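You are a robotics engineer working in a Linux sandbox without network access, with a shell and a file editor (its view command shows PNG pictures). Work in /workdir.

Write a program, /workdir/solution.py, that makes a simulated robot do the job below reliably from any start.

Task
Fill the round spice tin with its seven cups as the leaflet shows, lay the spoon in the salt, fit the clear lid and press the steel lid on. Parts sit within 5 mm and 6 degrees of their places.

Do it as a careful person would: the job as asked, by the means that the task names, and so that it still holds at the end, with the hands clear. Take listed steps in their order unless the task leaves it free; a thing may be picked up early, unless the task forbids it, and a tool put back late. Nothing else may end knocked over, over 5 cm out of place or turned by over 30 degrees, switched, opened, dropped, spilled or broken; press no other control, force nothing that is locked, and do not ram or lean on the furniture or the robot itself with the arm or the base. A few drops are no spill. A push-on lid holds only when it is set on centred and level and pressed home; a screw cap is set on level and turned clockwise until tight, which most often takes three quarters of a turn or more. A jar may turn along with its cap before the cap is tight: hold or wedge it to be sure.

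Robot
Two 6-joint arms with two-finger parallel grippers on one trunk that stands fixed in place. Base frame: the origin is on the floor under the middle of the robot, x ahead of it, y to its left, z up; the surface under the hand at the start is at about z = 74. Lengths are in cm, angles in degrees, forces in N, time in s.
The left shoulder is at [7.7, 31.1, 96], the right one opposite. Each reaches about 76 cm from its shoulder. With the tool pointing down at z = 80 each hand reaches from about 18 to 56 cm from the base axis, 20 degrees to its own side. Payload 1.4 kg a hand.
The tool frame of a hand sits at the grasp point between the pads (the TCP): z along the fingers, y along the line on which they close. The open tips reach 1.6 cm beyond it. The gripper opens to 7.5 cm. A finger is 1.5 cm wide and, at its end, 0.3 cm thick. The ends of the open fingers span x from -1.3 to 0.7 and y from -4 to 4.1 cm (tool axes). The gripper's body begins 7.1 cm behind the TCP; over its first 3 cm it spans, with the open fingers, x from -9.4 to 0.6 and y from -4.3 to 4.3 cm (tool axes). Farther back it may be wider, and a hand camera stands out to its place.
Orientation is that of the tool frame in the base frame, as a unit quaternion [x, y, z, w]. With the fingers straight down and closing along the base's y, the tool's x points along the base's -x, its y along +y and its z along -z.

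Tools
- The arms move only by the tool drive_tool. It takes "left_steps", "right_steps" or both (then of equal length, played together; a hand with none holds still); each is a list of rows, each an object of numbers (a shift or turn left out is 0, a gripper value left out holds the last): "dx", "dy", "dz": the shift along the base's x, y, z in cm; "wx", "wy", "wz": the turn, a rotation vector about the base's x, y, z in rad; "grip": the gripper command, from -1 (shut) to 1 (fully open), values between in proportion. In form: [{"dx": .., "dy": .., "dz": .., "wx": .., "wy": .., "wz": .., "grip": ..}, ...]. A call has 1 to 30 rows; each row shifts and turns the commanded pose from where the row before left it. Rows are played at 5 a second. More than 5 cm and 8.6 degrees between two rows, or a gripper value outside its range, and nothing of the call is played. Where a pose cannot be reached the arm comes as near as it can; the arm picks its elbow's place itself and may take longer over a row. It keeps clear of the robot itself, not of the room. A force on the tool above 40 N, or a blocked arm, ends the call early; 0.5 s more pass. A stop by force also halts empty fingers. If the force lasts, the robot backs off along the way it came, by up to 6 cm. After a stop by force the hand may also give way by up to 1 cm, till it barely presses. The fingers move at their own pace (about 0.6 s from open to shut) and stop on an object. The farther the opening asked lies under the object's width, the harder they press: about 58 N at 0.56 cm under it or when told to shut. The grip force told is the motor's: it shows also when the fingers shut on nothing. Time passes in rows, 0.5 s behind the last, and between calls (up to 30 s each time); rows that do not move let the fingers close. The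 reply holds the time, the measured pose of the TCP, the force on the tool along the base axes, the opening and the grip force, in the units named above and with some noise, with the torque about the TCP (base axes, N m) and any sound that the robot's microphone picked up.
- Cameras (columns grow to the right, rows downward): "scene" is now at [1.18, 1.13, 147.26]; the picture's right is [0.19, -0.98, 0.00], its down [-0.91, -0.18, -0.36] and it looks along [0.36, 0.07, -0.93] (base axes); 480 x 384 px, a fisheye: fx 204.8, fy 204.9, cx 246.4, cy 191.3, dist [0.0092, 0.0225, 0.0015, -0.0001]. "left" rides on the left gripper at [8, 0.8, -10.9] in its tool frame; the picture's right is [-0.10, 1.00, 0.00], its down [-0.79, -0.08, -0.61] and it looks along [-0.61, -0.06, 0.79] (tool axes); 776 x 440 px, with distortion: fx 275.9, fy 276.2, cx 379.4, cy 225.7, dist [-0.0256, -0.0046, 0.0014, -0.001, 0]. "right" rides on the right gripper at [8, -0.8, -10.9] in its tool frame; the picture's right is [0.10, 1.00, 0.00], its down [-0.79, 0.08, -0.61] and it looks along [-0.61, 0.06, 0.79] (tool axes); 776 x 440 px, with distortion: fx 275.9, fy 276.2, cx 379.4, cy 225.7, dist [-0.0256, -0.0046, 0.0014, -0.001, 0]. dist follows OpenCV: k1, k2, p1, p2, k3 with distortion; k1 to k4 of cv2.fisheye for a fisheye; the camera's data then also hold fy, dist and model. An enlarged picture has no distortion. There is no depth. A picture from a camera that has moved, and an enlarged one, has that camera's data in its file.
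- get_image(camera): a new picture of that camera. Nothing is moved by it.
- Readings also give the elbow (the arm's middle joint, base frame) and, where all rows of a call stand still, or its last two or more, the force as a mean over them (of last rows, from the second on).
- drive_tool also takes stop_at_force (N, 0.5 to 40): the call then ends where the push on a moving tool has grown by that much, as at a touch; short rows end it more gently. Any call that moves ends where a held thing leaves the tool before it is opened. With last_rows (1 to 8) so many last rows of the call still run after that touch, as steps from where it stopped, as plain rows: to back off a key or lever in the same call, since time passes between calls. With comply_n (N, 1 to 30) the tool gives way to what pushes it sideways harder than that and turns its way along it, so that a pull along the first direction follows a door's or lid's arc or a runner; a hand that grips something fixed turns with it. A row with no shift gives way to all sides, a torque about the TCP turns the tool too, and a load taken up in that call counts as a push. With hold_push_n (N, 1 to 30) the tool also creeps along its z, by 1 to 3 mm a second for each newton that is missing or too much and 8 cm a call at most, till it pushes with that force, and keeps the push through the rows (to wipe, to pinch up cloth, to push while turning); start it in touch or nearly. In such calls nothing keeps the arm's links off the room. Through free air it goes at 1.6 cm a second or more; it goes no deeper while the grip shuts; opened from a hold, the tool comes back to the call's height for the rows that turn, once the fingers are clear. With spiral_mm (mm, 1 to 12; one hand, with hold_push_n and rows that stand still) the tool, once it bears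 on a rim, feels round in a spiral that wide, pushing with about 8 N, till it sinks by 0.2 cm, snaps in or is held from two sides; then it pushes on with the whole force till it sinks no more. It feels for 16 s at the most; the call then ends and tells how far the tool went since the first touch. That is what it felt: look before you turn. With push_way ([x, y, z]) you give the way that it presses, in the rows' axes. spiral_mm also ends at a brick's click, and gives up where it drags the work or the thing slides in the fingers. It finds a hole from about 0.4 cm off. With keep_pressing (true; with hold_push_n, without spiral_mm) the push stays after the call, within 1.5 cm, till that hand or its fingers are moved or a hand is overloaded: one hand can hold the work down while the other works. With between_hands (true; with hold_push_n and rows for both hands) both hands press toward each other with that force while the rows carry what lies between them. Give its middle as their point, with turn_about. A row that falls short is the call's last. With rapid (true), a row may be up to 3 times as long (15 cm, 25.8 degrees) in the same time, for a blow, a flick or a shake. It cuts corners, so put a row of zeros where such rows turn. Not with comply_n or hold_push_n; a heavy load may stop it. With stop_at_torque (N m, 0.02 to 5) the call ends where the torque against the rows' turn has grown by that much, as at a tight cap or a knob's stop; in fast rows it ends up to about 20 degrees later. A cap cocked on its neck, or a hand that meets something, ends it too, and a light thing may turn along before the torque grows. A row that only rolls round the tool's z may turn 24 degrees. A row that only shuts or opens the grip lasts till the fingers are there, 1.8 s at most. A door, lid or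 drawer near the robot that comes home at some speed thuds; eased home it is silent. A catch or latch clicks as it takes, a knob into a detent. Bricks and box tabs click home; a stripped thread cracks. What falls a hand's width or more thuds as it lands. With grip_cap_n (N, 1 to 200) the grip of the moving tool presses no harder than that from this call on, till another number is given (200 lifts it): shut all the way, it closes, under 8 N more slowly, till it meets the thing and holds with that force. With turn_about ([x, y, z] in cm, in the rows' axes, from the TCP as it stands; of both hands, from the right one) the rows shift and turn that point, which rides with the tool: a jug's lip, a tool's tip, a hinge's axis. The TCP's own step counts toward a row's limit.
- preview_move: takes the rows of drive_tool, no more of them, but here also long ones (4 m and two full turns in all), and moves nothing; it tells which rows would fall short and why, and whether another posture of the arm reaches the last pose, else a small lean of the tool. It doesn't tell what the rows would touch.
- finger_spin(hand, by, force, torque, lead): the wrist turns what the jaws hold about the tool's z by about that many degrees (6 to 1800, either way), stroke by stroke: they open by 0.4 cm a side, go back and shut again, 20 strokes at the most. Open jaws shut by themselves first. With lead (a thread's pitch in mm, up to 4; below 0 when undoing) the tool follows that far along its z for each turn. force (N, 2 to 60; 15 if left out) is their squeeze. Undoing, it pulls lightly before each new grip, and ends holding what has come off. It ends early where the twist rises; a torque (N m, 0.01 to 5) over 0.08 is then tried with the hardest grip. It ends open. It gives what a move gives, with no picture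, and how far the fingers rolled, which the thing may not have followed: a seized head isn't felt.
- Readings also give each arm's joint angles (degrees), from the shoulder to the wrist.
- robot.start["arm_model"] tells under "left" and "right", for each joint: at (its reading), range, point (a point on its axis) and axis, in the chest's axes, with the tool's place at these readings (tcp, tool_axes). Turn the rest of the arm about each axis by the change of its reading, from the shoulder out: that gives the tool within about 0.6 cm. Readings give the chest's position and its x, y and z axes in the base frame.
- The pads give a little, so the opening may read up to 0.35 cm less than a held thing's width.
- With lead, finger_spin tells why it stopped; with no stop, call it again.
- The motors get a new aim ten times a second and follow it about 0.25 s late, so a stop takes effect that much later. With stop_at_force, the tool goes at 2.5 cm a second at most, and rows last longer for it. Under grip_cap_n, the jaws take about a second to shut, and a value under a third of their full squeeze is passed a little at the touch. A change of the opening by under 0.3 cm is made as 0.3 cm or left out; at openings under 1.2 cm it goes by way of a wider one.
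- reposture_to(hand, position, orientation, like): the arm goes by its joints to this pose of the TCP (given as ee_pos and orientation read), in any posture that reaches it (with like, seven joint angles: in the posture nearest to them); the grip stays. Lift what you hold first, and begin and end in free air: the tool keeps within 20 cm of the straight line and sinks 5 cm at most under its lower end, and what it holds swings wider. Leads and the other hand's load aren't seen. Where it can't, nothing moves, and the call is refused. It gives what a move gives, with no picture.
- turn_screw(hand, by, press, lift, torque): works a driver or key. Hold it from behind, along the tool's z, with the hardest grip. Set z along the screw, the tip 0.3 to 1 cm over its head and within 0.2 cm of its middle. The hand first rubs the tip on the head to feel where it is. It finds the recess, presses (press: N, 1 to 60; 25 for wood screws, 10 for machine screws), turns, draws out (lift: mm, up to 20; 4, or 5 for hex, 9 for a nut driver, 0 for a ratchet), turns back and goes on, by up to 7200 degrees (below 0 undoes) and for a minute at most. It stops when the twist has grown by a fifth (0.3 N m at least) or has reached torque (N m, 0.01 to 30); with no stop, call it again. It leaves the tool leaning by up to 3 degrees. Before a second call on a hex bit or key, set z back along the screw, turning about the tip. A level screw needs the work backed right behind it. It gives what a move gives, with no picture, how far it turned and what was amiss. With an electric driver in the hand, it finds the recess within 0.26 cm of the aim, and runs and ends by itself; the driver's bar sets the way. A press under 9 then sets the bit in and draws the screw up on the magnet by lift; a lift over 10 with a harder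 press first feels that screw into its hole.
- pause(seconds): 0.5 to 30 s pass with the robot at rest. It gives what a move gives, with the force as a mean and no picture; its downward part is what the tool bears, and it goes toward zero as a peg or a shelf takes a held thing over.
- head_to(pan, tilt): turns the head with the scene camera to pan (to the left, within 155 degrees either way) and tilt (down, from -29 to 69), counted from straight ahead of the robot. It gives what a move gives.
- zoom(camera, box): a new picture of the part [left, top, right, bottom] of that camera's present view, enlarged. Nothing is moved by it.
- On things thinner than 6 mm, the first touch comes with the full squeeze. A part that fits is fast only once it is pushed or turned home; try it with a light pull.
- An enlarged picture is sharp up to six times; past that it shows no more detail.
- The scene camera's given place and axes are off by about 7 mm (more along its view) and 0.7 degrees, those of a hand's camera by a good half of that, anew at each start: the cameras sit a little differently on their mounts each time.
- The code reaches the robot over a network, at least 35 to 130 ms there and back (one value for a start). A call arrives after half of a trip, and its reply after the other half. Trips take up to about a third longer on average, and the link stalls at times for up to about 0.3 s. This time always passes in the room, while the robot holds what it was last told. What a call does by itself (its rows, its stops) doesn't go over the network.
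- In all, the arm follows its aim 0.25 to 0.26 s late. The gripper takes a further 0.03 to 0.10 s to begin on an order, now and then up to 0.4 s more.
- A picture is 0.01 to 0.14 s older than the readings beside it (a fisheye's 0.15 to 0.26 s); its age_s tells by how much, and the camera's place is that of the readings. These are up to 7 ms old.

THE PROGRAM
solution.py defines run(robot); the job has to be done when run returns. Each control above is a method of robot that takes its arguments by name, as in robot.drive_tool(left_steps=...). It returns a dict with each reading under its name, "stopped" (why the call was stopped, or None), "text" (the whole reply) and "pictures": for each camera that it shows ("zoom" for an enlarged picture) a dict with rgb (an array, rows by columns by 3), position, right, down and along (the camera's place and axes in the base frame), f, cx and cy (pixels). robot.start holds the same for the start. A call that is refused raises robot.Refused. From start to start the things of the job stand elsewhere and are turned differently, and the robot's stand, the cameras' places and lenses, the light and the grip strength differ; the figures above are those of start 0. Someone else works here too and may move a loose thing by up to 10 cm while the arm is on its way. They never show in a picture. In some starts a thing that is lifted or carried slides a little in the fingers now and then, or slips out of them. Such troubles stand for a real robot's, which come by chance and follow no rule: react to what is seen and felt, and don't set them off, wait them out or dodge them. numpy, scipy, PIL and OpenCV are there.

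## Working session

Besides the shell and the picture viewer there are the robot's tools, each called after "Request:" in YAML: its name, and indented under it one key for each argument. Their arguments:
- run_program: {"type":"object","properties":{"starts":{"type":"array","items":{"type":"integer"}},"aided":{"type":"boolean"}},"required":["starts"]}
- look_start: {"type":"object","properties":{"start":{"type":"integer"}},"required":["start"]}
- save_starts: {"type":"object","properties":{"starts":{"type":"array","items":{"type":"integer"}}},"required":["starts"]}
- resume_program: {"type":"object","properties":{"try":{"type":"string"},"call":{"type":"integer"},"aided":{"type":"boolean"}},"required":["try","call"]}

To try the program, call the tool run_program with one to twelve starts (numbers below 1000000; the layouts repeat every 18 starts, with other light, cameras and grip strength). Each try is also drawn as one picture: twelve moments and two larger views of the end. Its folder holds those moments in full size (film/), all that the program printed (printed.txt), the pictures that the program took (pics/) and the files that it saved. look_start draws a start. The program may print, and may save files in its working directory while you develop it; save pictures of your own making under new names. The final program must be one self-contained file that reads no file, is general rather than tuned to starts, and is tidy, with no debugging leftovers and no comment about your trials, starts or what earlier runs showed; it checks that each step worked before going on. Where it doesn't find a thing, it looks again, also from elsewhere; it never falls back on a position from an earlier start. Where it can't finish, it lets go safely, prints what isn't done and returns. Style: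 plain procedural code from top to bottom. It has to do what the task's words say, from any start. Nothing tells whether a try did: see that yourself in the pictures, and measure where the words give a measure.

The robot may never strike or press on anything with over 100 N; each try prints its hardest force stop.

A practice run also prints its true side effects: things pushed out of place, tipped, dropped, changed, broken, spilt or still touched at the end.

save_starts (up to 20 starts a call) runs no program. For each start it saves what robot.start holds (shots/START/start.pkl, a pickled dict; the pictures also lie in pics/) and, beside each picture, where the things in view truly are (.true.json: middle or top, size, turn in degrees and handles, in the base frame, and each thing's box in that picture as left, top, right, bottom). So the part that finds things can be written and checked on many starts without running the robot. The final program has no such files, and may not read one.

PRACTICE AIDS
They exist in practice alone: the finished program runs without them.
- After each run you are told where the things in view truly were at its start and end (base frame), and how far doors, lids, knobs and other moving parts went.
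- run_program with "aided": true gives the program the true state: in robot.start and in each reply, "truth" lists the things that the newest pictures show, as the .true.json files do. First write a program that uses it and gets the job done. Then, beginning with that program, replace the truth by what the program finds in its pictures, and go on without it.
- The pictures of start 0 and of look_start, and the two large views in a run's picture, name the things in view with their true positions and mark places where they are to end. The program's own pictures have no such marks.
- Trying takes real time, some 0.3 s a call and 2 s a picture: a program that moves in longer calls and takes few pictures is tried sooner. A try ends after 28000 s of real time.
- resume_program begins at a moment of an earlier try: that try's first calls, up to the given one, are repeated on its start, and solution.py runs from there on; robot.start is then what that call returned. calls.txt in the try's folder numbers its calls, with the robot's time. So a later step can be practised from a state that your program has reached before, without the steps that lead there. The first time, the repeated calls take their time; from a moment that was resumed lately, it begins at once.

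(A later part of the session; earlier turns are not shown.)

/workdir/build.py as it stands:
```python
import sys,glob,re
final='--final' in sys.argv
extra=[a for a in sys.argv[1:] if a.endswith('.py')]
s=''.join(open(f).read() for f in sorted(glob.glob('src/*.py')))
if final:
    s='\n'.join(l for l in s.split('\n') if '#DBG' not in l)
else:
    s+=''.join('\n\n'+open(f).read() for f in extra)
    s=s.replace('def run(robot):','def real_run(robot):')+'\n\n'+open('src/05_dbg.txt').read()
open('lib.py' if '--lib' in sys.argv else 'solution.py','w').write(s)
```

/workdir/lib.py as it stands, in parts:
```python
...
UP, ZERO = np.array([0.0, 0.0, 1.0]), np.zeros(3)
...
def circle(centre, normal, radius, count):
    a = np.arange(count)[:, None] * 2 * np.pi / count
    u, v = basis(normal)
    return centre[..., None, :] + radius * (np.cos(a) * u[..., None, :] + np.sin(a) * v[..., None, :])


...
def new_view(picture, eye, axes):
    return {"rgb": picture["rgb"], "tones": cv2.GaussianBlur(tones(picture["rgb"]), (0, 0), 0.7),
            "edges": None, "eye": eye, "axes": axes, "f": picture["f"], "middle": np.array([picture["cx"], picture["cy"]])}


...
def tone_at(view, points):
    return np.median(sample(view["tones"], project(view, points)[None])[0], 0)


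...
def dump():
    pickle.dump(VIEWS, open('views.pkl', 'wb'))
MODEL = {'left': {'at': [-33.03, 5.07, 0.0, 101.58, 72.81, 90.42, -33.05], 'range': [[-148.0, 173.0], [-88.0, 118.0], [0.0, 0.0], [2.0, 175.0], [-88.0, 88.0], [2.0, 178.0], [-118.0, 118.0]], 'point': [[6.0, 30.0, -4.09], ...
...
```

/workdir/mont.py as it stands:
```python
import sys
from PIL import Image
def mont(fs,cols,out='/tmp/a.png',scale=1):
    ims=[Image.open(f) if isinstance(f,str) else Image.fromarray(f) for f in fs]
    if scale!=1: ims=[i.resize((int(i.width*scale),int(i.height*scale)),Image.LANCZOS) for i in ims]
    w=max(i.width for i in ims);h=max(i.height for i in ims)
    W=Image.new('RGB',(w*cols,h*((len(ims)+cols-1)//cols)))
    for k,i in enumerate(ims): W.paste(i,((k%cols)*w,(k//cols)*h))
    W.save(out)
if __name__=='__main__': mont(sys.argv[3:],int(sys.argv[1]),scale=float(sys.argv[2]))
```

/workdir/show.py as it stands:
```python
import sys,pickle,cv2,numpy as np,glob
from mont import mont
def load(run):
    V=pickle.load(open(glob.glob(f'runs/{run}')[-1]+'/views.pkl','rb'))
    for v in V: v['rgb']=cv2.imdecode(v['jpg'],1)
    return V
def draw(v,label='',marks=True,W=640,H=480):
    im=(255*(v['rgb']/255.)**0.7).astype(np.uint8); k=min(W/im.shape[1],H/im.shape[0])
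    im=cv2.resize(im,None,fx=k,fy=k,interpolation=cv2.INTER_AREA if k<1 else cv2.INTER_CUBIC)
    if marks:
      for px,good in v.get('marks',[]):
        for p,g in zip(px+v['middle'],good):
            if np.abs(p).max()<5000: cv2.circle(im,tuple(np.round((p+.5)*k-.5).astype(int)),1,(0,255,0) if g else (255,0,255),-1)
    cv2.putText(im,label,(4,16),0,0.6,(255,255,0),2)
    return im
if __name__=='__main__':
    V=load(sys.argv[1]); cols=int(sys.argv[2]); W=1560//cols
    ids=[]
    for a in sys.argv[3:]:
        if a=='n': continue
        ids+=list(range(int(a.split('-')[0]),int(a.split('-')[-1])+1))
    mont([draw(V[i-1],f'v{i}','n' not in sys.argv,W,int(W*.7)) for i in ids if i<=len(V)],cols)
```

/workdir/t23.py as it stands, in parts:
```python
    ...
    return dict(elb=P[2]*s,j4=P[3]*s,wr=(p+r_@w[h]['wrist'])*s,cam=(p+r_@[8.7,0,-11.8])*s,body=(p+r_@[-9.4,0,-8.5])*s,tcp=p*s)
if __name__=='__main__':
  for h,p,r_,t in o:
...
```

Request:
run_program:
  starts: [90000,90001,90002,90003,90004,90005,90006,90007,90008,90009,90010,90011]

```text
start 90000: the program ran to its end; ended at 1252 s after 991 calls; force stops 0; side effects: none; picture: runs/035_start90000/film.png
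truly, at the start (base frame, cm): round spice tin middle [43.5, -12.0, 77.4], turned -90.0 degrees; salt cup middle [27.2, 22.9, 76.8], turned -97.0 degrees; turmeric cup middle [37.8, 16.3, 76.8], turned 177.0 degrees; chilli cup middle [59.4, 26.2, 76.0], turned -12.0 degrees; fennel cup middle [49.0, 7.5, 76.8], turned -90.0 degrees; mustard cup middle [27.6, 31.8, 76.5], turned 11.0 degrees; coriander cup middle [49.8, 27.8, 76.8], turned -106.0 degrees; cumin cup middle [51.0, 17.7, 76.8], turned 158.0 degrees; little spice spoon middle [27.7, 3.9, 75.2], turned 149.0 degrees; clear inner lid middle [34.7, -56.6, 75.5], turned 24.0 degrees; spice tin lid middle [46.3, -33.1, 76.1], turned 89.0 degrees; square beech board middle [40.0, 16.5, 74.4], turned -90.0 degrees; grey drying mat middle [41.4, -41.5, 74.2], turned -91.0 degrees
truly, at the end (base frame, cm): round spice tin middle [43.5, -12.0, 77.4], turned -90.0 degrees; salt cup middle [43.6, -12.2, 76.3], turned -52.0 degrees; turmeric cup middle [49.4, -12.1, 76.3], turned 110.0 degrees; fennel cup middle [40.8, -7.1, 76.3], turned -14.0 degrees; mustard cup middle [37.9, -12.0, 76.3], turned -63.0 degrees; coriander cup middle [40.7, -16.9, 76.3], turned 158.0 degrees; cumin cup middle [46.4, -17.1, 76.3], turned 174.0 degrees; little spice spoon middle [43.7, -12.2, 76.9], turned -90.0 degrees; clear inner lid middle [43.5, -12.0, 79.3], turned -1.0 degrees; spice tin lid middle [43.5, -12.0, 81.4], turned -145.0 degrees; grey drying mat middle [41.4, -41.5, 74.2], turned -91.0 degrees
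Done.

start 90001: the program ran to its end; ended at 1307 s after 977 calls; force stops 0; side effects: none; picture: runs/035_start90001/film.png
truly, at the start (base frame, cm): round spice tin middle [49.1, -12.8, 77.4], turned -84.0 degrees; salt cup middle [34.3, 18.3, 76.5], turned -48.0 degrees; turmeric cup middle [47.7, 31.9, 76.5], turned 2.0 degrees; chilli cup middle [66.3, 16.6, 76.4], turned -93.0 degrees; fennel cup middle [59.0, 7.5, 76.8], turned -90.0 degrees; mustard cup middle [57.6, 28.3, 76.8], turned -31.0 degrees; coriander cup middle [50.7, 19.7, 76.8], turned 88.0 degrees; cumin cup middle [59.0, 16.5, 76.8], turned -90.0 degrees; little spice spoon middle [40.2, 5.7, 75.2], turned -105.0 degrees; clear inner lid middle [47.0, -58.9, 75.5], turned -140.0 degrees; spice tin lid middle [53.7, -33.9, 76.1], turned -179.0 degrees; grey drying mat middle [52.9, -44.2, 74.2], turned -92.0 degrees
truly, at the end (base frame, cm): round spice tin middle [49.1, -12.8, 77.4], turned -84.0 degrees; salt cup middle [49.2, -12.8, 76.3], turned -88.0 degrees; fennel cup middle [46.4, -7.7, 76.3], turned -166.0 degrees; coriander cup middle [46.4, -17.7, 76.3], turned 137.0 degrees; little spice spoon middle [49.0, -13.0, 76.9], turned -91.0 degrees; spice tin lid middle [49.1, -12.8, 81.4], turned -144.0 degrees; grey drying mat middle [52.9, -44.2, 74.2], turned -92.0 degrees
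Done.

start 90002: the program ran to its end; ended at 1244 s after 949 calls; force stops 0; side effects: none; picture: runs/035_start90002/film.png
truly, at the start (base frame, cm): round spice tin middle [53.5, -2.0, 77.4], turned -90.0 degrees; salt cup middle [50.0, 17.5, 76.8], turned -90.0 degrees; turmeric cup middle [41.0, 26.5, 76.8], turned -90.0 degrees; chilli cup middle [59.0, 35.5, 76.8], turned -90.0 degrees; fennel cup middle [59.0, 17.5, 76.8], turned -90.0 degrees; mustard cup middle [52.9, 43.2, 76.0], turned -12.0 degrees; coriander cup middle [41.3, 40.3, 76.8], turned -9.0 degrees; cumin cup middle [63.4, 27.3, 76.8], turned -18.0 degrees; little spice spoon middle [39.7, 12.3, 75.0], turned 157.0 degrees; clear inner lid middle [39.7, -49.3, 75.5], turned 8.0 degrees; spice tin lid middle [54.7, -24.9, 76.1], turned 91.0 degrees; square beech board middle [50.0, 26.5, 74.4], turned -90.0 degrees; grey drying mat middle [50.0, -33.4, 74.2], turned -89.0 degrees
truly, at the end (base frame, cm): round spice tin middle [53.6, -1.9, 77.4], turned -90.0 degrees; salt cup middle [53.6, -2.0, 76.3], turned -110.0 degrees; turmeric cup middle [59.5, -2.0, 76.3], turned -86.0 degrees; chilli cup middle [56.4, 3.1, 76.3], turned -128.0 degrees; fennel cup middle [50.7, 2.9, 76.3], turned -135.0 degrees; mustard cup middle [47.9, -2.0, 76.3], turned -115.0 degrees; coriander cup middle [50.8, -6.9, 76.3], turned -53.0 degrees; cumin cup middle [56.6, -7.0, 76.3], turned -69.0 degrees; little spice spoon middle [53.7, -2.1, 76.9], turned -90.0 degrees; clear inner lid middle [53.6, -1.8, 79.3], turned 70.0 degrees; spice tin lid middle [53.6, -1.9, 81.4], turned 115.0 degrees
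Done.

start 90003: the program ran to its end; ended at 247 s after 143 calls; force stops 0; side effects: none; picture: runs/035_start90003/film.png
truly, at the start (base frame, cm): round spice tin middle [43.5, -2.0, 77.4], turned -90.0 degrees; salt cup middle [40.0, 17.5, 76.8], turned -90.0 degrees; turmeric cup middle [29.5, 27.7, 76.8], turned 2.0 degrees; chilli cup middle [58.4, 36.9, 76.0], turned -141.0 degrees; fennel cup middle [49.0, 17.5, 76.8], turned -90.0 degrees; mustard cup middle [37.0, 41.7, 76.5], turned 172.0 degrees; coriander cup middle [27.7, 42.9, 76.4], turned -69.0 degrees; cumin cup middle [58.4, 24.2, 76.0], turned 138.0 degrees; little spice spoon middle [34.4, 17.5, 75.2], turned -90.0 degrees; clear inner lid middle [37.0, -46.0, 75.5], turned 67.0 degrees; spice tin lid middle [42.9, -24.3, 76.1], turned 86.0 degrees; square beech board middle [40.0, 26.5, 74.4], turned -90.0 degrees; grey drying mat middle [37.6, -32.5, 74.2], turned -94.0 degrees
truly, at the end (base frame, cm): round spice tin middle [43.5, -2.0, 77.4], turned -90.0 degrees; salt cup middle [40.0, 17.5, 76.8], turned -90.0 degrees; turmeric cup middle [29.5, 27.7, 76.8], turned 2.0 degrees; chilli cup middle [58.4, 36.9, 76.0], turned -141.0 degrees; fennel cup middle [49.0, 17.5, 76.8], turned -90.0 degrees; mustard cup middle [37.0, 41.7, 76.5], turned 172.0 degrees; coriander cup middle [27.7, 42.9, 76.4], turned -69.0 degrees; cumin cup middle [58.4, 24.2, 76.0], turned 138.0 degrees; little spice spoon middle [34.4, 17.5, 75.2], turned -90.0 degrees; clear inner lid middle [37.0, -46.0, 75.5], turned 67.0 degrees; spice tin lid middle [42.9, -24.3, 76.1], turned 86.0 degrees; grey drying mat middle [37.6, -32.5, 74.2], turned -94.0 degrees; square beech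 board middle [40.0, 26.5, 74.4], turned -90.0 degrees
Not done: the cups in the tin, the spoon in the salt, the clear lid fitted, the steel lid pressed on

start 90004: the program ran to its end; ended at 1174 s after 916 calls; force stops 0; side effects: none; picture: runs/035_start90004/film.png
truly, at the start (base frame, cm): round spice tin middle [43.5, -7.0, 77.4], turned -90.0 degrees; salt cup middle [25.2, 21.7, 76.6], turned 74.0 degrees; turmeric cup middle [49.9, 37.2, 76.5], turned -21.0 degrees; chilli cup middle [56.2, 28.6, 76.4], turned -114.0 degrees; fennel cup middle [49.0, 12.5, 76.8], turned -90.0 degrees; mustard cup middle [30.2, 32.1, 76.8], turned -147.0 degrees; coriander cup middle [38.8, 21.2, 76.8], turned 44.0 degrees; cumin cup middle [57.4, 14.9, 76.0], turned -79.0 degrees; little spice spoon middle [30.2, 6.4, 75.0], turned -117.0 degrees; clear inner lid middle [30.8, -51.6, 75.5], turned 17.0 degrees; spice tin lid middle [44.8, -28.9, 76.1], turned 94.0 degrees; square beech board middle [40.0, 21.5, 74.4], turned -90.0 degrees; grey drying mat middle [40.7, -37.8, 74.2], turned -86.0 degrees
truly, at the end (base frame, cm): round spice tin middle [43.5, -7.0, 77.4], turned -90.0 degrees; salt cup middle [43.5, -7.2, 76.3], turned -33.0 degrees; turmeric cup middle [49.2, -7.1, 76.3], turned -49.0 degrees; fennel cup middle [40.7, -2.0, 76.3], turned -166.0 degrees; mustard cup middle [37.9, -7.1, 76.3], turned 136.0 degrees; coriander cup middle [40.7, -11.9, 76.3], turned 0.0 degrees; cumin cup middle [46.4, -12.1, 76.3], turned -145.0 degrees; little spice spoon middle [43.5, -7.3, 76.9], turned -90.0 degrees; spice tin lid middle [43.5, -7.0, 81.4], turned 126.0 degrees; grey drying mat middle [40.7, -37.8, 74.2], turned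 -86.0 degrees
Done.

start 90005: the program ran to its end; ended at 1346 s after 1047 calls; force stops 0; side effects: none; picture: runs/035_start90005/film.png
truly, at the start (base frame, cm): round spice tin middle [51.3, -13.3, 77.4], turned -85.0 degrees; salt cup middle [39.3, 0.8, 76.5], turned 168.0 degrees; turmeric cup middle [38.3, 19.4, 76.8], turned 0.0 degrees; chilli cup middle [65.1, 26.8, 76.6], turned -36.0 degrees; fennel cup middle [59.0, 7.5, 76.8], turned -90.0 degrees; mustard cup middle [39.8, 29.1, 76.8], turned 52.0 degrees; coriander cup middle [49.7, 20.9, 76.8], turned 39.0 degrees; cumin cup middle [66.2, 16.0, 76.4], turned 127.0 degrees; little spice spoon middle [50.5, 9.7, 75.2], turned -30.0 degrees; clear inner lid middle [52.4, -57.7, 75.5], turned -178.0 degrees; spice tin lid middle [57.1, -37.8, 76.1], turned 81.0 degrees; square beech board middle [50.0, 16.5, 74.4], turned -90.0 degrees
truly, at the end (base frame, cm): round spice tin middle [51.4, -13.2, 77.4], turned -85.0 degrees; salt cup middle [51.5, -13.2, 76.3], turned 143.0 degrees; turmeric cup middle [57.1, -13.2, 76.3], turned -69.0 degrees; chilli cup middle [54.1, -8.3, 76.3], turned -55.0 degrees; fennel cup middle [48.7, -8.2, 76.3], turned -34.0 degrees; mustard cup middle [45.6, -13.2, 76.3], turned 1.0 degrees; coriander cup middle [48.6, -18.2, 76.3], turned 60.0 degrees; little spice spoon middle [51.4, -13.3, 76.9], turned -90.0 degrees; clear inner lid middle [51.5, -13.3, 79.3], turned -108.0 degrees; spice tin lid middle [51.4, -13.2, 81.4], turned 111.0 degrees; grey drying mat middle [51.0, -45.4, 74.2], turned -99.0 degrees
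Done.

start 90006: the program ran to its end; ended at 1292 s after 1000 calls; force stops 0; side effects: none; picture: runs/035_start90006/film.png
truly, at the start (base frame, cm): round spice tin middle [51.7, -24.2, 77.4], turned -88.0 degrees; salt cup middle [50.0, -2.5, 76.8], turned -90.0 degrees; turmeric cup middle [41.0, 6.5, 76.8], turned -90.0 degrees; chilli cup middle [68.3, 16.8, 76.0], turned -66.0 degrees; fennel cup middle [59.0, -2.5, 76.8], turned -90.0 degrees; mustard cup middle [58.5, 4.7, 76.8], turned -100.0 degrees; coriander cup middle [51.9, 12.9, 76.8], turned -103.0 degrees; cumin cup middle [68.9, 7.4, 76.0], turned 161.0 degrees; little spice spoon middle [44.4, -8.1, 74.7], turned -1.0 degrees; clear inner lid middle [50.5, -69.1, 75.5], turned 147.0 degrees; spice tin lid middle [56.0, -46.8, 76.1], turned 178.0 degrees
truly, at the end (base frame, cm): round spice tin middle [51.8, -24.2, 77.4], turned -88.0 degrees; salt cup middle [51.9, -24.2, 76.3], turned -128.0 degrees; turmeric cup middle [57.5, -24.2, 76.3], turned -145.0 degrees; fennel cup middle [48.9, -19.4, 76.3], turned -35.0 degrees; mustard cup middle [46.1, -24.2, 76.3], turned -145.0 degrees; coriander cup middle [48.9, -29.0, 76.3], turned -142.0 degrees; little spice spoon middle [51.9, -24.4, 76.9], turned -90.0 degrees; spice tin lid middle [51.8, -24.2, 81.4], turned -157.0 degrees
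Done.

start 90007: the program ran to its end; ended at 1357 s after 1048 calls; force stops 0; side effects: none; picture: runs/035_start90007/film.png
truly, at the start (base frame, cm): round spice tin middle [50.5, -23.7, 77.4], turned -90.0 degrees; salt cup middle [49.9, -0.5, 76.8], turned -90.0 degrees; turmeric cup middle [38.6, 10.7, 76.8], turned -172.0 degrees; chilli cup middle [70.3, 12.7, 76.0], turned -151.0 degrees; fennel cup middle [63.2, 1.5, 76.8], turned -180.0 degrees; mustard cup middle [38.2, 21.1, 76.8], turned -169.0 degrees; coriander cup middle [50.4, 13.0, 76.8], turned -56.0 degrees; cumin cup middle [58.9, 8.4, 76.8], turned -90.0 degrees; little spice spoon middle [43.1, -4.7, 75.2], turned -128.0 degrees; clear inner lid middle [42.0, -71.8, 75.5], turned 174.0 degrees; spice tin lid middle [53.1, -49.2, 76.1], turned 21.0 degrees; grey drying mat middle [52.5, -56.7, 74.2], turned -92.0 degrees
truly, at the end (base frame, cm): round spice tin middle [50.6, -23.7, 77.4], turned -90.0 degrees; salt cup middle [50.7, -23.8, 76.3], turned -120.0 degrees; turmeric cup middle [56.5, -23.8, 76.3], turned 123.0 degrees; fennel cup middle [47.5, -18.6, 76.3], turned 78.0 degrees; mustard cup middle [45.0, -23.6, 76.3], turned -174.0 degrees; coriander cup middle [47.7, -28.5, 76.3], turned 4.0 degrees; cumin cup middle [53.6, -28.8, 76.3], turned 173.0 degrees; little spice spoon middle [50.7, -23.9, 76.9], turned -88.0 degrees; spice tin lid middle [50.6, -23.7, 81.4], turned 46.0 degrees; grey drying mat middle [52.5, -56.7, 74.2], turned -92.0 degrees
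Done.

start 90008: the program ran to its end; ended at 1015 s after 878 calls; force stops 0; side effects: none; picture: runs/035_start90008/film.png
truly, at the start (base frame, cm): round spice tin middle [42.0, -10.3, 77.4], turned -91.0 degrees; salt cup middle [40.0, 12.5, 76.8], turned -90.0 degrees; turmeric cup middle [28.5, 21.2, 76.8], turned 93.0 degrees; chilli cup middle [58.6, 21.7, 76.0], turned -122.0 degrees; fennel cup middle [49.0, 12.5, 76.8], turned -90.0 degrees; mustard cup middle [37.6, 22.9, 76.8], turned 61.0 degrees; coriander cup middle [46.5, 30.6, 76.8], turned -142.0 degrees; cumin cup middle [49.0, 21.5, 76.8], turned -90.0 degrees; little spice spoon middle [30.2, 11.2, 75.2], turned -76.0 degrees; clear inner lid middle [30.6, -53.3, 75.5], turned 88.0 degrees; spice tin lid middle [45.9, -32.3, 76.1], turned 92.0 degrees; grey drying mat middle [41.4, -40.9, 74.2], turned -88.0 degrees; square beech board middle [40.0, 21.5, 74.4], turned -90.0 degrees
truly, at the end (base frame, cm): round spice tin middle [42.0, -10.3, 77.4], turned -91.0 degrees; salt cup middle [42.1, -10.5, 76.3], turned -115.0 degrees; turmeric cup middle [47.8, -10.3, 76.3], turned 171.0 degrees; fennel cup middle [39.1, -5.5, 76.3], turned -131.0 degrees; mustard cup middle [36.2, -10.4, 76.3], turned 75.0 degrees; cumin cup middle [44.8, -15.4, 76.3], turned -147.0 degrees; little spice spoon middle [42.1, -10.4, 76.9], turned -89.0 degrees; spice tin lid middle [42.0, -10.3, 81.4], turned 31.0 degrees; grey drying mat middle [41.4, -40.9, 74.2], turned -88.0 degrees
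Done.

start 90009: the program ran to its end; ended at 1399 s after 1044 calls; force stops 0; side effects: none; picture: runs/035_start90009/film.png
truly, at the start (base frame, cm): round spice tin middle [48.5, -7.0, 77.4], turned -90.0 degrees; salt cup middle [40.9, 6.8, 76.7], turned -108.0 degrees; turmeric cup middle [36.0, 21.5, 76.8], turned -90.0 degrees; chilli cup middle [54.2, 27.2, 76.8], turned -143.0 degrees; fennel cup middle [61.6, 14.0, 76.3], turned 88.0 degrees; mustard cup middle [33.2, 37.5, 76.4], turned -119.0 degrees; coriander cup middle [51.1, 37.5, 76.4], turned 55.0 degrees; cumin cup middle [64.9, 25.6, 76.0], turned -87.0 degrees; little spice spoon middle [31.0, 15.2, 74.9], turned 48.0 degrees; clear inner lid middle [40.9, -55.5, 75.5], turned -106.0 degrees; spice tin lid middle [43.2, -30.8, 76.1], turned -147.0 degrees; square beech board middle [45.0, 21.5, 74.4], turned -90.0 degrees; grey drying mat middle [44.9, -38.2, 74.2], turned -90.0 degrees
truly, at the end (base frame, cm): round spice tin middle [48.5, -7.0, 77.4], turned -90.0 degrees; salt cup middle [48.6, -6.9, 76.3], turned 158.0 degrees; turmeric cup middle [54.3, -7.1, 76.3], turned -158.0 degrees; chilli cup middle [51.5, -2.0, 76.3], turned -162.0 degrees; fennel cup middle [45.7, -2.0, 76.3], turned 117.0 degrees; mustard cup middle [42.9, -6.9, 76.3], turned 133.0 degrees; coriander cup middle [45.7, -11.9, 76.3], turned -3.0 degrees; cumin cup middle [51.4, -11.8, 76.3], turned -49.0 degrees; little spice spoon middle [48.5, -7.0, 76.9], turned -90.0 degrees; clear inner lid middle [48.6, -6.9, 79.3], turned -29.0 degrees; spice tin lid middle [48.5, -7.0, 81.4], turned -117.0 degrees; grey drying mat middle [44.9, -38.2, 74.2], turned -90.0 degrees
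Done.

start 90010: the program ran to its end; ended at 1297 s after 1087 calls; force stops 0; side effects: none; picture: runs/035_start90010/film.png
truly, at the start (base frame, cm): round spice tin middle [35.4, -14.4, 77.4], turned -83.0 degrees; salt cup middle [32.6, 1.7, 76.6], turned -6.0 degrees; turmeric cup middle [23.1, 15.4, 76.8], turned 154.0 degrees; chilli cup middle [44.0, 25.5, 76.8], turned -90.0 degrees; fennel cup middle [44.0, 7.5, 76.8], turned -90.0 degrees; mustard cup middle [25.4, 29.8, 76.8], turned -132.0 degrees; coriander cup middle [34.1, 23.0, 76.8], turned 94.0 degrees; cumin cup middle [44.0, 16.5, 76.8], turned -90.0 degrees; little spice spoon middle [20.1, 3.9, 75.0], turned 152.0 degrees; clear inner lid middle [28.7, -58.4, 75.5], turned 85.0 degrees; spice tin lid middle [41.6, -40.2, 76.1], turned 82.0 degrees; square beech board middle [35.0, 16.5, 74.4], turned -90.0 degrees; spice tin leaflet middle [69.3, -15.4, 87.3], turned -96.0 degrees; grey drying mat middle [35.7, -47.9, 74.2], turned -98.0 degrees
truly, at the end (base frame, cm): round spice tin middle [35.4, -14.4, 77.4], turned -83.0 degrees; salt cup middle [35.5, -14.3, 76.3], turned -95.0 degrees; turmeric cup middle [41.2, -14.5, 76.3], turned -6.0 degrees; chilli cup middle [38.5, -9.4, 76.3], turned -48.0 degrees; fennel cup middle [32.6, -9.6, 76.3], turned -16.0 degrees; mustard cup middle [29.8, -14.5, 76.3], turned -42.0 degrees; coriander cup middle [32.7, -19.3, 76.3], turned 132.0 degrees; cumin cup middle [38.3, -19.6, 76.3], turned -142.0 degrees; little spice spoon middle [35.4, -14.4, 76.9], turned -89.0 degrees; clear inner lid middle [35.5, -14.4, 79.3], turned 171.0 degrees; spice tin lid middle [35.4, -14.4, 81.4], turned 107.0 degrees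; grey drying mat middle [35.7, -47.9, 74.2], turned -98.0 degrees
Done.

start 90011: the program ran to its end; ended at 1087 s after 879 calls; force stops 0; side effects: none; picture: runs/035_start90011/film.png
truly, at the start (base frame, cm): round spice tin middle [42.2, -7.8, 77.4], turned -90.0 degrees; salt cup middle [45.1, 13.9, 76.8], turned 178.0 degrees; turmeric cup middle [30.4, 37.1, 76.5], turned 118.0 degrees; chilli cup middle [55.4, 28.9, 76.5], turned 22.0 degrees; fennel cup middle [59.2, 17.0, 76.0], turned -157.0 degrees; mustard cup middle [44.2, 38.4, 76.0], turned 91.0 degrees; coriander cup middle [31.3, 20.5, 76.8], turned -26.0 degrees; cumin cup middle [49.0, 21.5, 76.8], turned -90.0 degrees; little spice spoon middle [32.8, 11.5, 75.2], turned -128.0 degrees; clear inner lid middle [41.3, -52.6, 75.5], turned 168.0 degrees; spice tin lid middle [46.3, -30.5, 76.1], turned 93.0 degrees; square beech board middle [40.0, 21.5, 74.4], turned -90.0 degrees; grey drying mat middle [42.0, -39.3, 74.2], turned -87.0 degrees
truly, at the end (base frame, cm): round spice tin middle [42.2, -7.7, 77.4], turned -90.0 degrees; salt cup middle [42.3, -7.7, 76.3], turned 113.0 degrees; turmeric cup middle [48.0, -7.7, 76.3], turned 27.0 degrees; chilli cup middle [45.0, -2.9, 76.3], turned 61.0 degrees; fennel cup middle [39.3, -2.8, 76.3], turned 149.0 degrees; mustard cup middle [36.6, -7.9, 76.3], turned 81.0 degrees; coriander cup middle [39.5, -12.7, 76.3], turned -36.0 degrees; cumin cup middle [45.4, -12.7, 76.3], turned -154.0 degrees; little spice spoon middle [42.3, -7.8, 76.9], turned -89.0 degrees; clear inner lid middle [42.2, -7.7, 79.3], turned 168.0 degrees; spice tin lid middle [42.2, -7.7, 81.4], turned 30.0 degrees; grey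 drying mat middle [42.0, -39.3, 74.2], turned -87.0 degrees
Done.
```

```bash
cd /workdir && awk '{print $4}' runs/035_start90003/calls.txt | uniq -c | tr '\n' ' ' | sed -E 's/ +/ /g' | cut -c1-1200; python3 build.py
```

```text
 6 drive_tool 1 head_to 1 pause 1 get_image 8 zoom 2 drive_tool 2 zoom 3 drive_tool 8 zoom 2 drive_tool 2 zoom 3 drive_tool 8 zoom 2 drive_tool 2 zoom 3 drive_tool 8 zoom 2 drive_tool 2 zoom 4 drive_tool 2 zoom 7 drive_tool 8 zoom 2 drive_tool 1 zoom 3 drive_tool 8 zoom 2 drive_tool 1 zoom 3 drive_tool 8 zoom 2 drive_tool 1 zoom 3 drive_tool 8 zoom 2 drive_tool 1 zoom 3 drive_tool 8 zoom 
```

Request:
run_program:
  starts: [90003]

```text
start 90003: the program ran to its end; ended at 247 s after 153 calls; force stops 0; side effects: none; picture: runs/036_start90003/film.png
truly, at the start (base frame, cm): round spice tin middle [43.5, -2.0, 77.4], turned -90.0 degrees; salt cup middle [40.0, 17.5, 76.8], turned -90.0 degrees; turmeric cup middle [29.5, 27.7, 76.8], turned 2.0 degrees; chilli cup middle [58.4, 36.9, 76.0], turned -141.0 degrees; fennel cup middle [49.0, 17.5, 76.8], turned -90.0 degrees; mustard cup middle [37.0, 41.7, 76.5], turned 172.0 degrees; coriander cup middle [27.7, 42.9, 76.4], turned -69.0 degrees; cumin cup middle [58.4, 24.2, 76.0], turned 138.0 degrees; little spice spoon middle [34.4, 17.5, 75.2], turned -90.0 degrees; clear inner lid middle [37.0, -46.0, 75.5], turned 67.0 degrees; spice tin lid middle [42.9, -24.3, 76.1], turned 86.0 degrees; square beech board middle [40.0, 26.5, 74.4], turned -90.0 degrees; grey drying mat middle [37.6, -32.5, 74.2], turned -94.0 degrees
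truly, at the end (base frame, cm): round spice tin middle [43.5, -2.0, 77.4], turned -90.0 degrees; salt cup middle [40.0, 17.5, 76.8], turned -90.0 degrees; turmeric cup middle [29.5, 27.7, 76.8], turned 2.0 degrees; chilli cup middle [58.4, 36.9, 76.0], turned -141.0 degrees; fennel cup middle [49.0, 17.5, 76.8], turned -90.0 degrees; mustard cup middle [37.0, 41.7, 76.5], turned 172.0 degrees; coriander cup middle [27.7, 42.9, 76.4], turned -69.0 degrees; cumin cup middle [58.4, 24.2, 76.0], turned 138.0 degrees; little spice spoon middle [34.4, 17.5, 75.2], turned -90.0 degrees; clear inner lid middle [37.0, -46.0, 75.5], turned 67.0 degrees; spice tin lid middle [42.9, -24.3, 76.1], turned 86.0 degrees; grey drying mat middle [37.6, -32.5, 74.2], turned -94.0 degrees; square beech board middle [40.0, 26.5, 74.4], turned -90.0 degrees
Not done: the cups in the tin, the spoon in the salt, the clear lid fitted, the steel lid pressed on
```

```bash
cd /workdir && grep -v "gap \|SURVEY\|cups" runs/036_start90003/log.txt | sed -E 's/ +/ /g' | cut -c1-150 | head -40; python3 show.py 036_start90003 3 2 3 5 6 11 12 13 14 16
```

```text
 21.6 v1 ==== salt cup left pitch 45 yaw 0 w 5.4 [-0.19 0. 0.96] room 0.60 [67.32 10.34 78.4 ] -5 -> [44.38 -1.17 78.6 ] -40 TIN
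 45.5 v2 fingers left [-0.06 0.13 0.42] [0.61]
 45.5 v3 NOT SEEN 0.39 [-1.91 -1.01 1.19]
 57.2 v4 ==== salt cup left pitch 45 yaw 0 w 5.4 [-0.19 0. 0.96] room 0.20 [67.29 10.33 78.4 ] -5 -> [44.37 -1.17 78.6 ] -40 TIN
 70.2 v5 fingers left [-0.05 0.13 0.42] [0.62]
 70.2 v6 fix [ 2.07 0.87 -1.19] [11.01 11.47 2.62] cover 0.43
 73.6 v6 go 1 [-0.05 -0.06 0.28] 0.14
 74.8 v6 creep [ 0.01 -0.11 -0.11] [0.1 0.4 1.9]
 75.9 v6 creep [0.11 0.06 0.38] [-4.2 2.1 2. ]
 75.9 v7 NOT SEEN 0.17 [-0.1 0.2 -0.35]
 75.9 v8 NOT SEEN 0.30 [ 1.88 -0.53 -1.29]
 77.3 v8 creep [0.12 0. 0.37] [ 3. -0.9 -1.3]
 78.2 v8 creep [ 0.01 -0.06 -0.13] [-0.2 -0.6 -2.1]
 79.2 v8 creep [-0.02 0.16 -0.17] [-0.4 -0.4 -0.5]
 80.2 v8 creep [-0.15 0.1 -0.27] [ 0. 0.2 -0.9]
 90.8 v9 ==== salt cup left pitch 45 yaw 0 w 5.4 [-0.19 0. 0.96] room -0.20 [67.29 10.33 78.4 ] -5 -> [44.36 -1.18 78.6 ] -40 TIN
 103.8 v10 fingers left [-0.06 0.13 0.42] [0.62]
 103.8 v11 fix [ 2.11 0.98 -1.2 ] [10.39 11.45 2.62] cover 0.42
 107.2 v11 go 1 [-0.05 0.18 0.1 ] 0.19
 108.4 v11 creep [-0.01 0.05 -0.03] [-0.8 -0.4 0.7]
 109.5 v11 creep [0.02 0.01 0.03] [-0.4 -0.3 1. ]
 109.5 v12 NOT SEEN 0.18 [ 0.24 0.62 -0.26]
 109.5 v13 NOT SEEN 0.24 [ 0.84 0.15 -1.18]
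 111.1 v13 creep [ 0.12 -0.06 0.12] [ 0.4 0.6 -1.4]
 112.0 v13 creep [ 0.02 -0.09 -0.07] [ 0.4 -0.4 -0.5]
 113.0 v13 creep [-0.01 0.09 -0.2 ] [-0.6 0.3 -1.4]
 113.9 v13 creep [0. 0. 0.02] [ 0.1 -0.1 -1.6]
 124.6 v14 ==== salt cup left pitch 45 yaw 0 w 5.4 [-0.19 0. 0.96] room -0.60 [67.33 10.33 78.4 ] -5 -> [44.38 -1.18 78.6 ] -40 TIN
 137.2 v15 fingers left [-0.06 0.14 0.42] [0.62]
 137.2 v16 NOT SEEN 0.36 [-2.07 -1.02 1.23]
 149.1 v17 ==== salt cup left pitch 60 yaw 0 w 5.4 [-0.33 0. 1.15] room -0.89 [67.34 10.34 78.4 ] -45 -> [44.39 -1.18 78.6 ] -40 TIN
 161.8 v18 NOT SEEN 0.23 [-1.22 -2.09 1.31]
 173.1 v19 ==== salt cup left pitch 45 yaw 0 w 5.4 [-0.19 0. 0.96] room -1.00 [67.92 10.36 78.4 ] -10 -> [44.38 -1.18 78.6 ] -40 TIN
 186.4 v20 NOT SEEN 0.33 [-1.47 -0.92 0.71]
 197.8 v21 ==== salt cup left pitch 60 yaw 0 w 5.4 [-0.33 0. 1.15] room -0.80 [68.05 10.38 78.4 ] -40 -> [44.38 -1.18 78.6 ] -40 TIN
 210.8 v22 NOT SEEN 0.22 [-1.95 -1.09 1.88]
 222.1 v23 ==== salt cup left pitch 45 yaw 0 w 5.4 [-0.54 0. 0.96] room 0.20 [68.73 10.37 78.4 ] -20 -> [44.37 -1.17 78.6 ] -40 TIN
 235.2 v24 NOT SEEN 0.35 [ 2.37 -3.63 -0.35]
 246.7 v25 END mem 344 cpu 37.93
```

View /tmp/a.png

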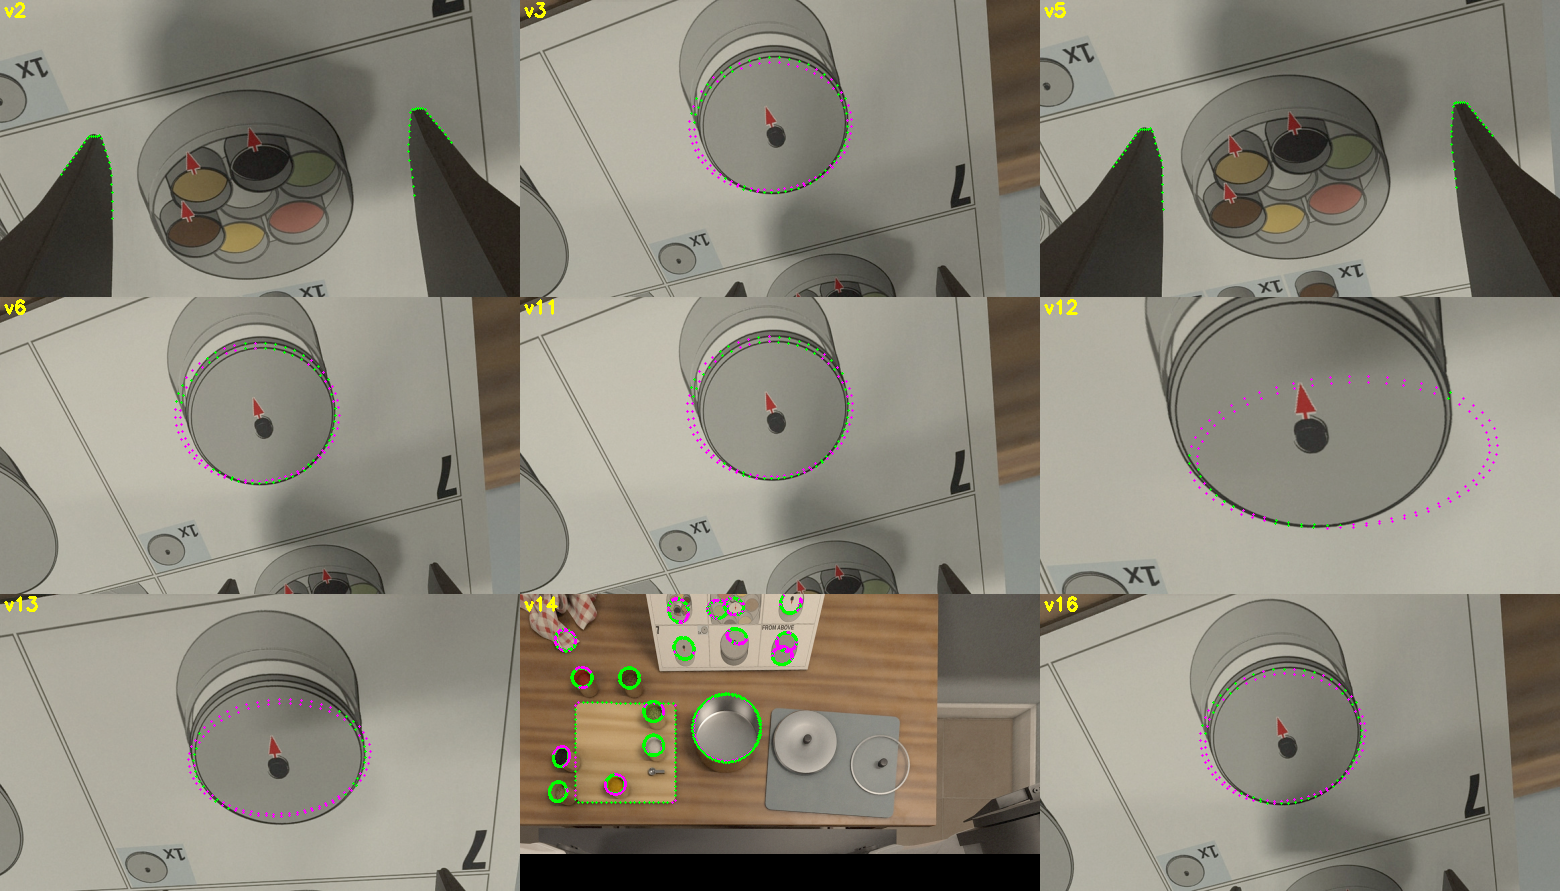

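```bash
cd /workdir && grep "cups" runs/036_start90003/log.txt | head -3; python3 build.py --lib; cat > t47.py <<'E'
from lib import *
import glob,re,json
def plans():
    for d in sorted(glob.glob('runs/0[123]*_start*/views.pkl')):
        s=int(re.search(r'start(\d+)',d).group(1))
        try: V=pickle.load(open(d,'rb'))
        except Exception: continue
        if not V: continue
        im=cv2.imdecode(V[0]['jpg'],1)
        if im.shape[1]<1500 or 'head_to' not in open(d.replace('views.pkl','calls.txt')).read()[:400]: continue
        yield d,s,V[0],im
if __name__=='__main__':
    out={}
    for d,s,v,im in plans(): out[s]=(v,)
    pickle.dump(out,open('/tmp/plans.pkl','wb')); print(len(out),sorted(out))
E
python3 t47.py; cat data.py | head -30
```

```text
  21.6 v1   cups [0.06 0.13 0.03 0.08 0.03 0.22 0.14] [2 5 0 3 1 7 4] [0.96 0.91 0.89 0.67 1.   0.96 0.72] [ 0.01 -0.22  0.01]
  57.2 v4   cups [0.07 0.11 0.04 0.09 0.03 0.2  0.16] [2 4 0 3 1 6 5] [0.95 0.9  0.77 0.7  1.   0.96 0.72] [ 0.01 -0.22  0.02]
  90.8 v9   cups [0.06 0.13 0.02 0.07 0.02 0.22 0.14] [2 5 0 3 1 7 4] [0.95 0.9  0.8  0.67 0.99 0.96 0.71] [ 0.   -0.22  0.01]
45 [0, 2, 3, 4, 6, 13, 18, 19, 22, 25, 26, 27, 28, 29, 37, 38, 40, 41, 42, 46, 47, 48, 55, 56, 57, 59, 60, 61, 63, 64, 66, 67, 72, 74, 76, 78, 80, 82, 83, 84, 86, 87, 88, 89, 90003]
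import show,cv2,numpy as np,glob,pickle
from lib import *
def prep(v):
    v['tones']=cv2.GaussianBlur(tones(v['rgb']),(0,0),0.7); v.pop('marks',None); v['edges']=None; return v
def sets():
    for r in sorted(glob.glob('runs/013_*'),key=lambda s:int(s.split('start')[1])):
        V=[prep(v) for v in show.load(r[5:])]
        yield int(r.split('start')[1]),V,pickle.load(open(r+'/truth.pkl','rb'))
import json
def board_truth(s):
    for c in ['scene','right','left']:
        for t in json.load(open(f'shots/{s%18}/pics/000_{c}.true.json'))['things']:
            if 'board' in t['name']: return t
    return {'centre':[0,0,0],'yaw':0}
def old_sets():
    for s in (0,2,6,7,9,12,13):
        st,D=pickle.load(open(f'runs/008_start{s}/data.pkl','rb'))
        T=D['truth']; T={t['name']:t for t in T} if isinstance(T,list) else T
        yield s,[new_view(p,p['position'],camera_axes(p)) for p in D['tiles']],T
def all_sets():
    for s,V,T in sets(): yield s,V[:8],T
    yield from old_sets()
```

Request:
save_starts:
  starts: [1008,1026,1044,1062,1080,1098,1116,1134,1152,1170,1011,1029,1047,1065,1083,1101,1119,1137,1155,90003]

```text
shots/1008: start.pkl, pics/000_scene.true.json, pics/000_right.true.json, pics/000_left.true.json
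shots/1026: start.pkl, pics/000_scene.true.json, pics/000_right.true.json, pics/000_left.true.json
shots/1044: start.pkl, pics/000_scene.true.json, pics/000_right.true.json, pics/000_left.true.json
shots/1062: start.pkl, pics/000_scene.true.json, pics/000_right.true.json, pics/000_left.true.json
shots/1080: start.pkl, pics/000_scene.true.json, pics/000_right.true.json, pics/000_left.true.json
shots/1098: start.pkl, pics/000_scene.true.json, pics/000_right.true.json, pics/000_left.true.json
shots/1116: start.pkl, pics/000_scene.true.json, pics/000_right.true.json, pics/000_left.true.json
shots/1134: start.pkl, pics/000_scene.true.json, pics/000_right.true.json, pics/000_left.true.json
shots/1152: start.pkl, pics/000_scene.true.json, pics/000_right.true.json, pics/000_left.true.json
shots/1170: start.pkl, pics/000_scene.true.json, pics/000_right.true.json, pics/000_left.true.json
shots/1011: start.pkl, pics/000_scene.true.json, pics/000_right.true.json, pics/000_left.true.json
shots/1029: start.pkl, pics/000_scene.true.json, pics/000_right.true.json, pics/000_left.true.json
shots/1047: start.pkl, pics/000_scene.true.json, pics/000_right.true.json, pics/000_left.true.json
shots/1065: start.pkl, pics/000_scene.true.json, pics/000_right.true.json, pics/000_left.true.json
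shots/1083: start.pkl, pics/000_scene.true.json, pics/000_right.true.json, pics/000_left.true.json
shots/1101: start.pkl, pics/000_scene.true.json, pics/000_right.true.json, pics/000_left.true.json
shots/1119: start.pkl, pics/000_scene.true.json, pics/000_right.true.json, pics/000_left.true.json
shots/1137: start.pkl, pics/000_scene.true.json, pics/000_right.true.json, pics/000_left.true.json
shots/1155: start.pkl, pics/000_scene.true.json, pics/000_right.true.json, pics/000_left.true.json
shots/90003: start.pkl, pics/000_scene.true.json, pics/000_right.true.json, pics/000_left.true.json
```

```bash
cd /workdir && cat > t48.py <<'E'
from lib import *
import json
P=pickle.load(open('/tmp/plans.pkl','rb'))
def plan_of(s):
    v=P[s][0]
    return new_view({"rgb":cv2.imdecode(v['jpg'],1),"f":v['f'],"cx":v['middle'][0],"cy":v['middle'][1]},v['eye'].copy(),v['axes'])
def truth_of(s):
    T={}
    for c in ('left','right','scene'):
        for t in json.load(open(f'shots/{s%18}/pics/000_{c}.true.json'))['things']: T[t['name']]=t
    return T
if __name__=='__main__':
    R=[]
    for s in P:
        p=plan_of(s); T=truth_of(s); tin=np.array(T['round spice tin']['centre'])*[1,1,0]
        def t(pts): return tone_at(p,np.array(pts).reshape(-1,3))
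        x,y=np.mgrid[-1:1:15j,-1:1:15j]; g=np.stack([x,y,0*x],-1)
        allt=np.median(p['tones'][::8,::8].reshape(-1,3),0)
        ring_=t(np.concatenate([circle(tin+74*UP,UP,r,60) for r in (12,14,16,18)]))
        table=t(tin+74*UP+[-14,0,0]+g*[2,6,0])
        board=t(tin+74.8*UP+[-2,28,0]+g*[9,9,0])
        leaf=t(tin+77*UP+[31,0,0]+g*[2,10,0])
        mat=t(tin+74.5*UP+[-6,-30,0]+g*[6,10,0])
        R.append(np.r_[ring_,table-ring_,board-ring_,leaf-ring_,mat-ring_,allt-ring_])
    R=np.array(R)
    for k,n in enumerate('ring table board leaf mat all'.split()):
        r=R[:,3*k:3*k+3]; print(n,'mean',r.mean(0),'sd',r.std(0),'min',r.min(0),'max',r.max(0))
    print(sorted(zip(R[:,1].round(2).tolist(),P)))
E
python3 t48.py
```

```text
ring mean [ 4.5  -0.48 -0.04] sd [0.09 0.08 0.02] min [ 4.29 -0.67 -0.08] max [ 4.68 -0.35 -0.01]
table mean [0.05 0.01 0.  ] sd [0.03 0.02 0.01] min [-0.   -0.02 -0.01] max [0.13 0.07 0.01]
board mean [ 0.24 -0.04 -0.08] sd [0.05 0.03 0.  ] min [ 0.14 -0.14 -0.09] max [ 0.37 -0.01 -0.07]
leaf mean [ 0.55  0.41 -0.  ] sd [0.09 0.03 0.  ] min [ 0.35  0.31 -0.01] max [0.67 0.46 0.01]
mat mean [ 0.26  0.59 -0.01] sd [0.03 0.03 0.01] min [ 0.22  0.48 -0.02] max [0.33 0.64 0.01]
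all mean [-0.04  0.19 -0.  ] sd [0.05 0.06 0.  ] min [-0.13  0.05 -0.01] max [0.05 0.27 0.01]
[(-0.6700000166893005, 90003), (-0.6299999952316284, 18), (-0.6200000047683716, 67), (-0.6100000143051147, 78), (-0.5799999833106995, 38), (-0.5699999928474426, 2), (-0.5600000023841858, 4), (-0.5600000023841858, 6), (-0.5400000214576721, 37), (-0.5400000214576721, 47), (-0.5400000214576721, 60), (-0.5400000214576721, 66), (-0.5400000214576721, 74), (-0.5299999713897705, 13), (-0.5299999713897705, 88), (-0.5199999809265137, 80), (-0.5099999904632568, 3), (-0.5099999904632568, 57), (-0.5, 27), (-0.5, 29), (-0.5, 59), (-0.49000000953674316, 56), (-0.49000000953674316, 63), (-0.47999998927116394, 28), (-0.47999998927116394, 61), (-0.4699999988079071, 87), (-0.46000000834465027, 0), (-0.44999998807907104, 42), (-0.44999998807907104, 48), (-0.44999998807907104, 86), (-0.4399999976158142, 19), (-0.4399999976158142, 22), (-0.4399999976158142, 83), (-0.4300000071525574, 25), (-0.4300000071525574, 41), (-0.4300000071525574, 76), (-0.41999998688697815, 89), (-0.38999998569488525, 84), (-0.3799999952316284, 46), (-0.3799999952316284, 55), (-0.3799999952316284, 64), (-0.3700000047683716, 72), (-0.36000001430511475, 26), (-0.3499999940395355, 40), (-0.3499999940395355, 82)]
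```

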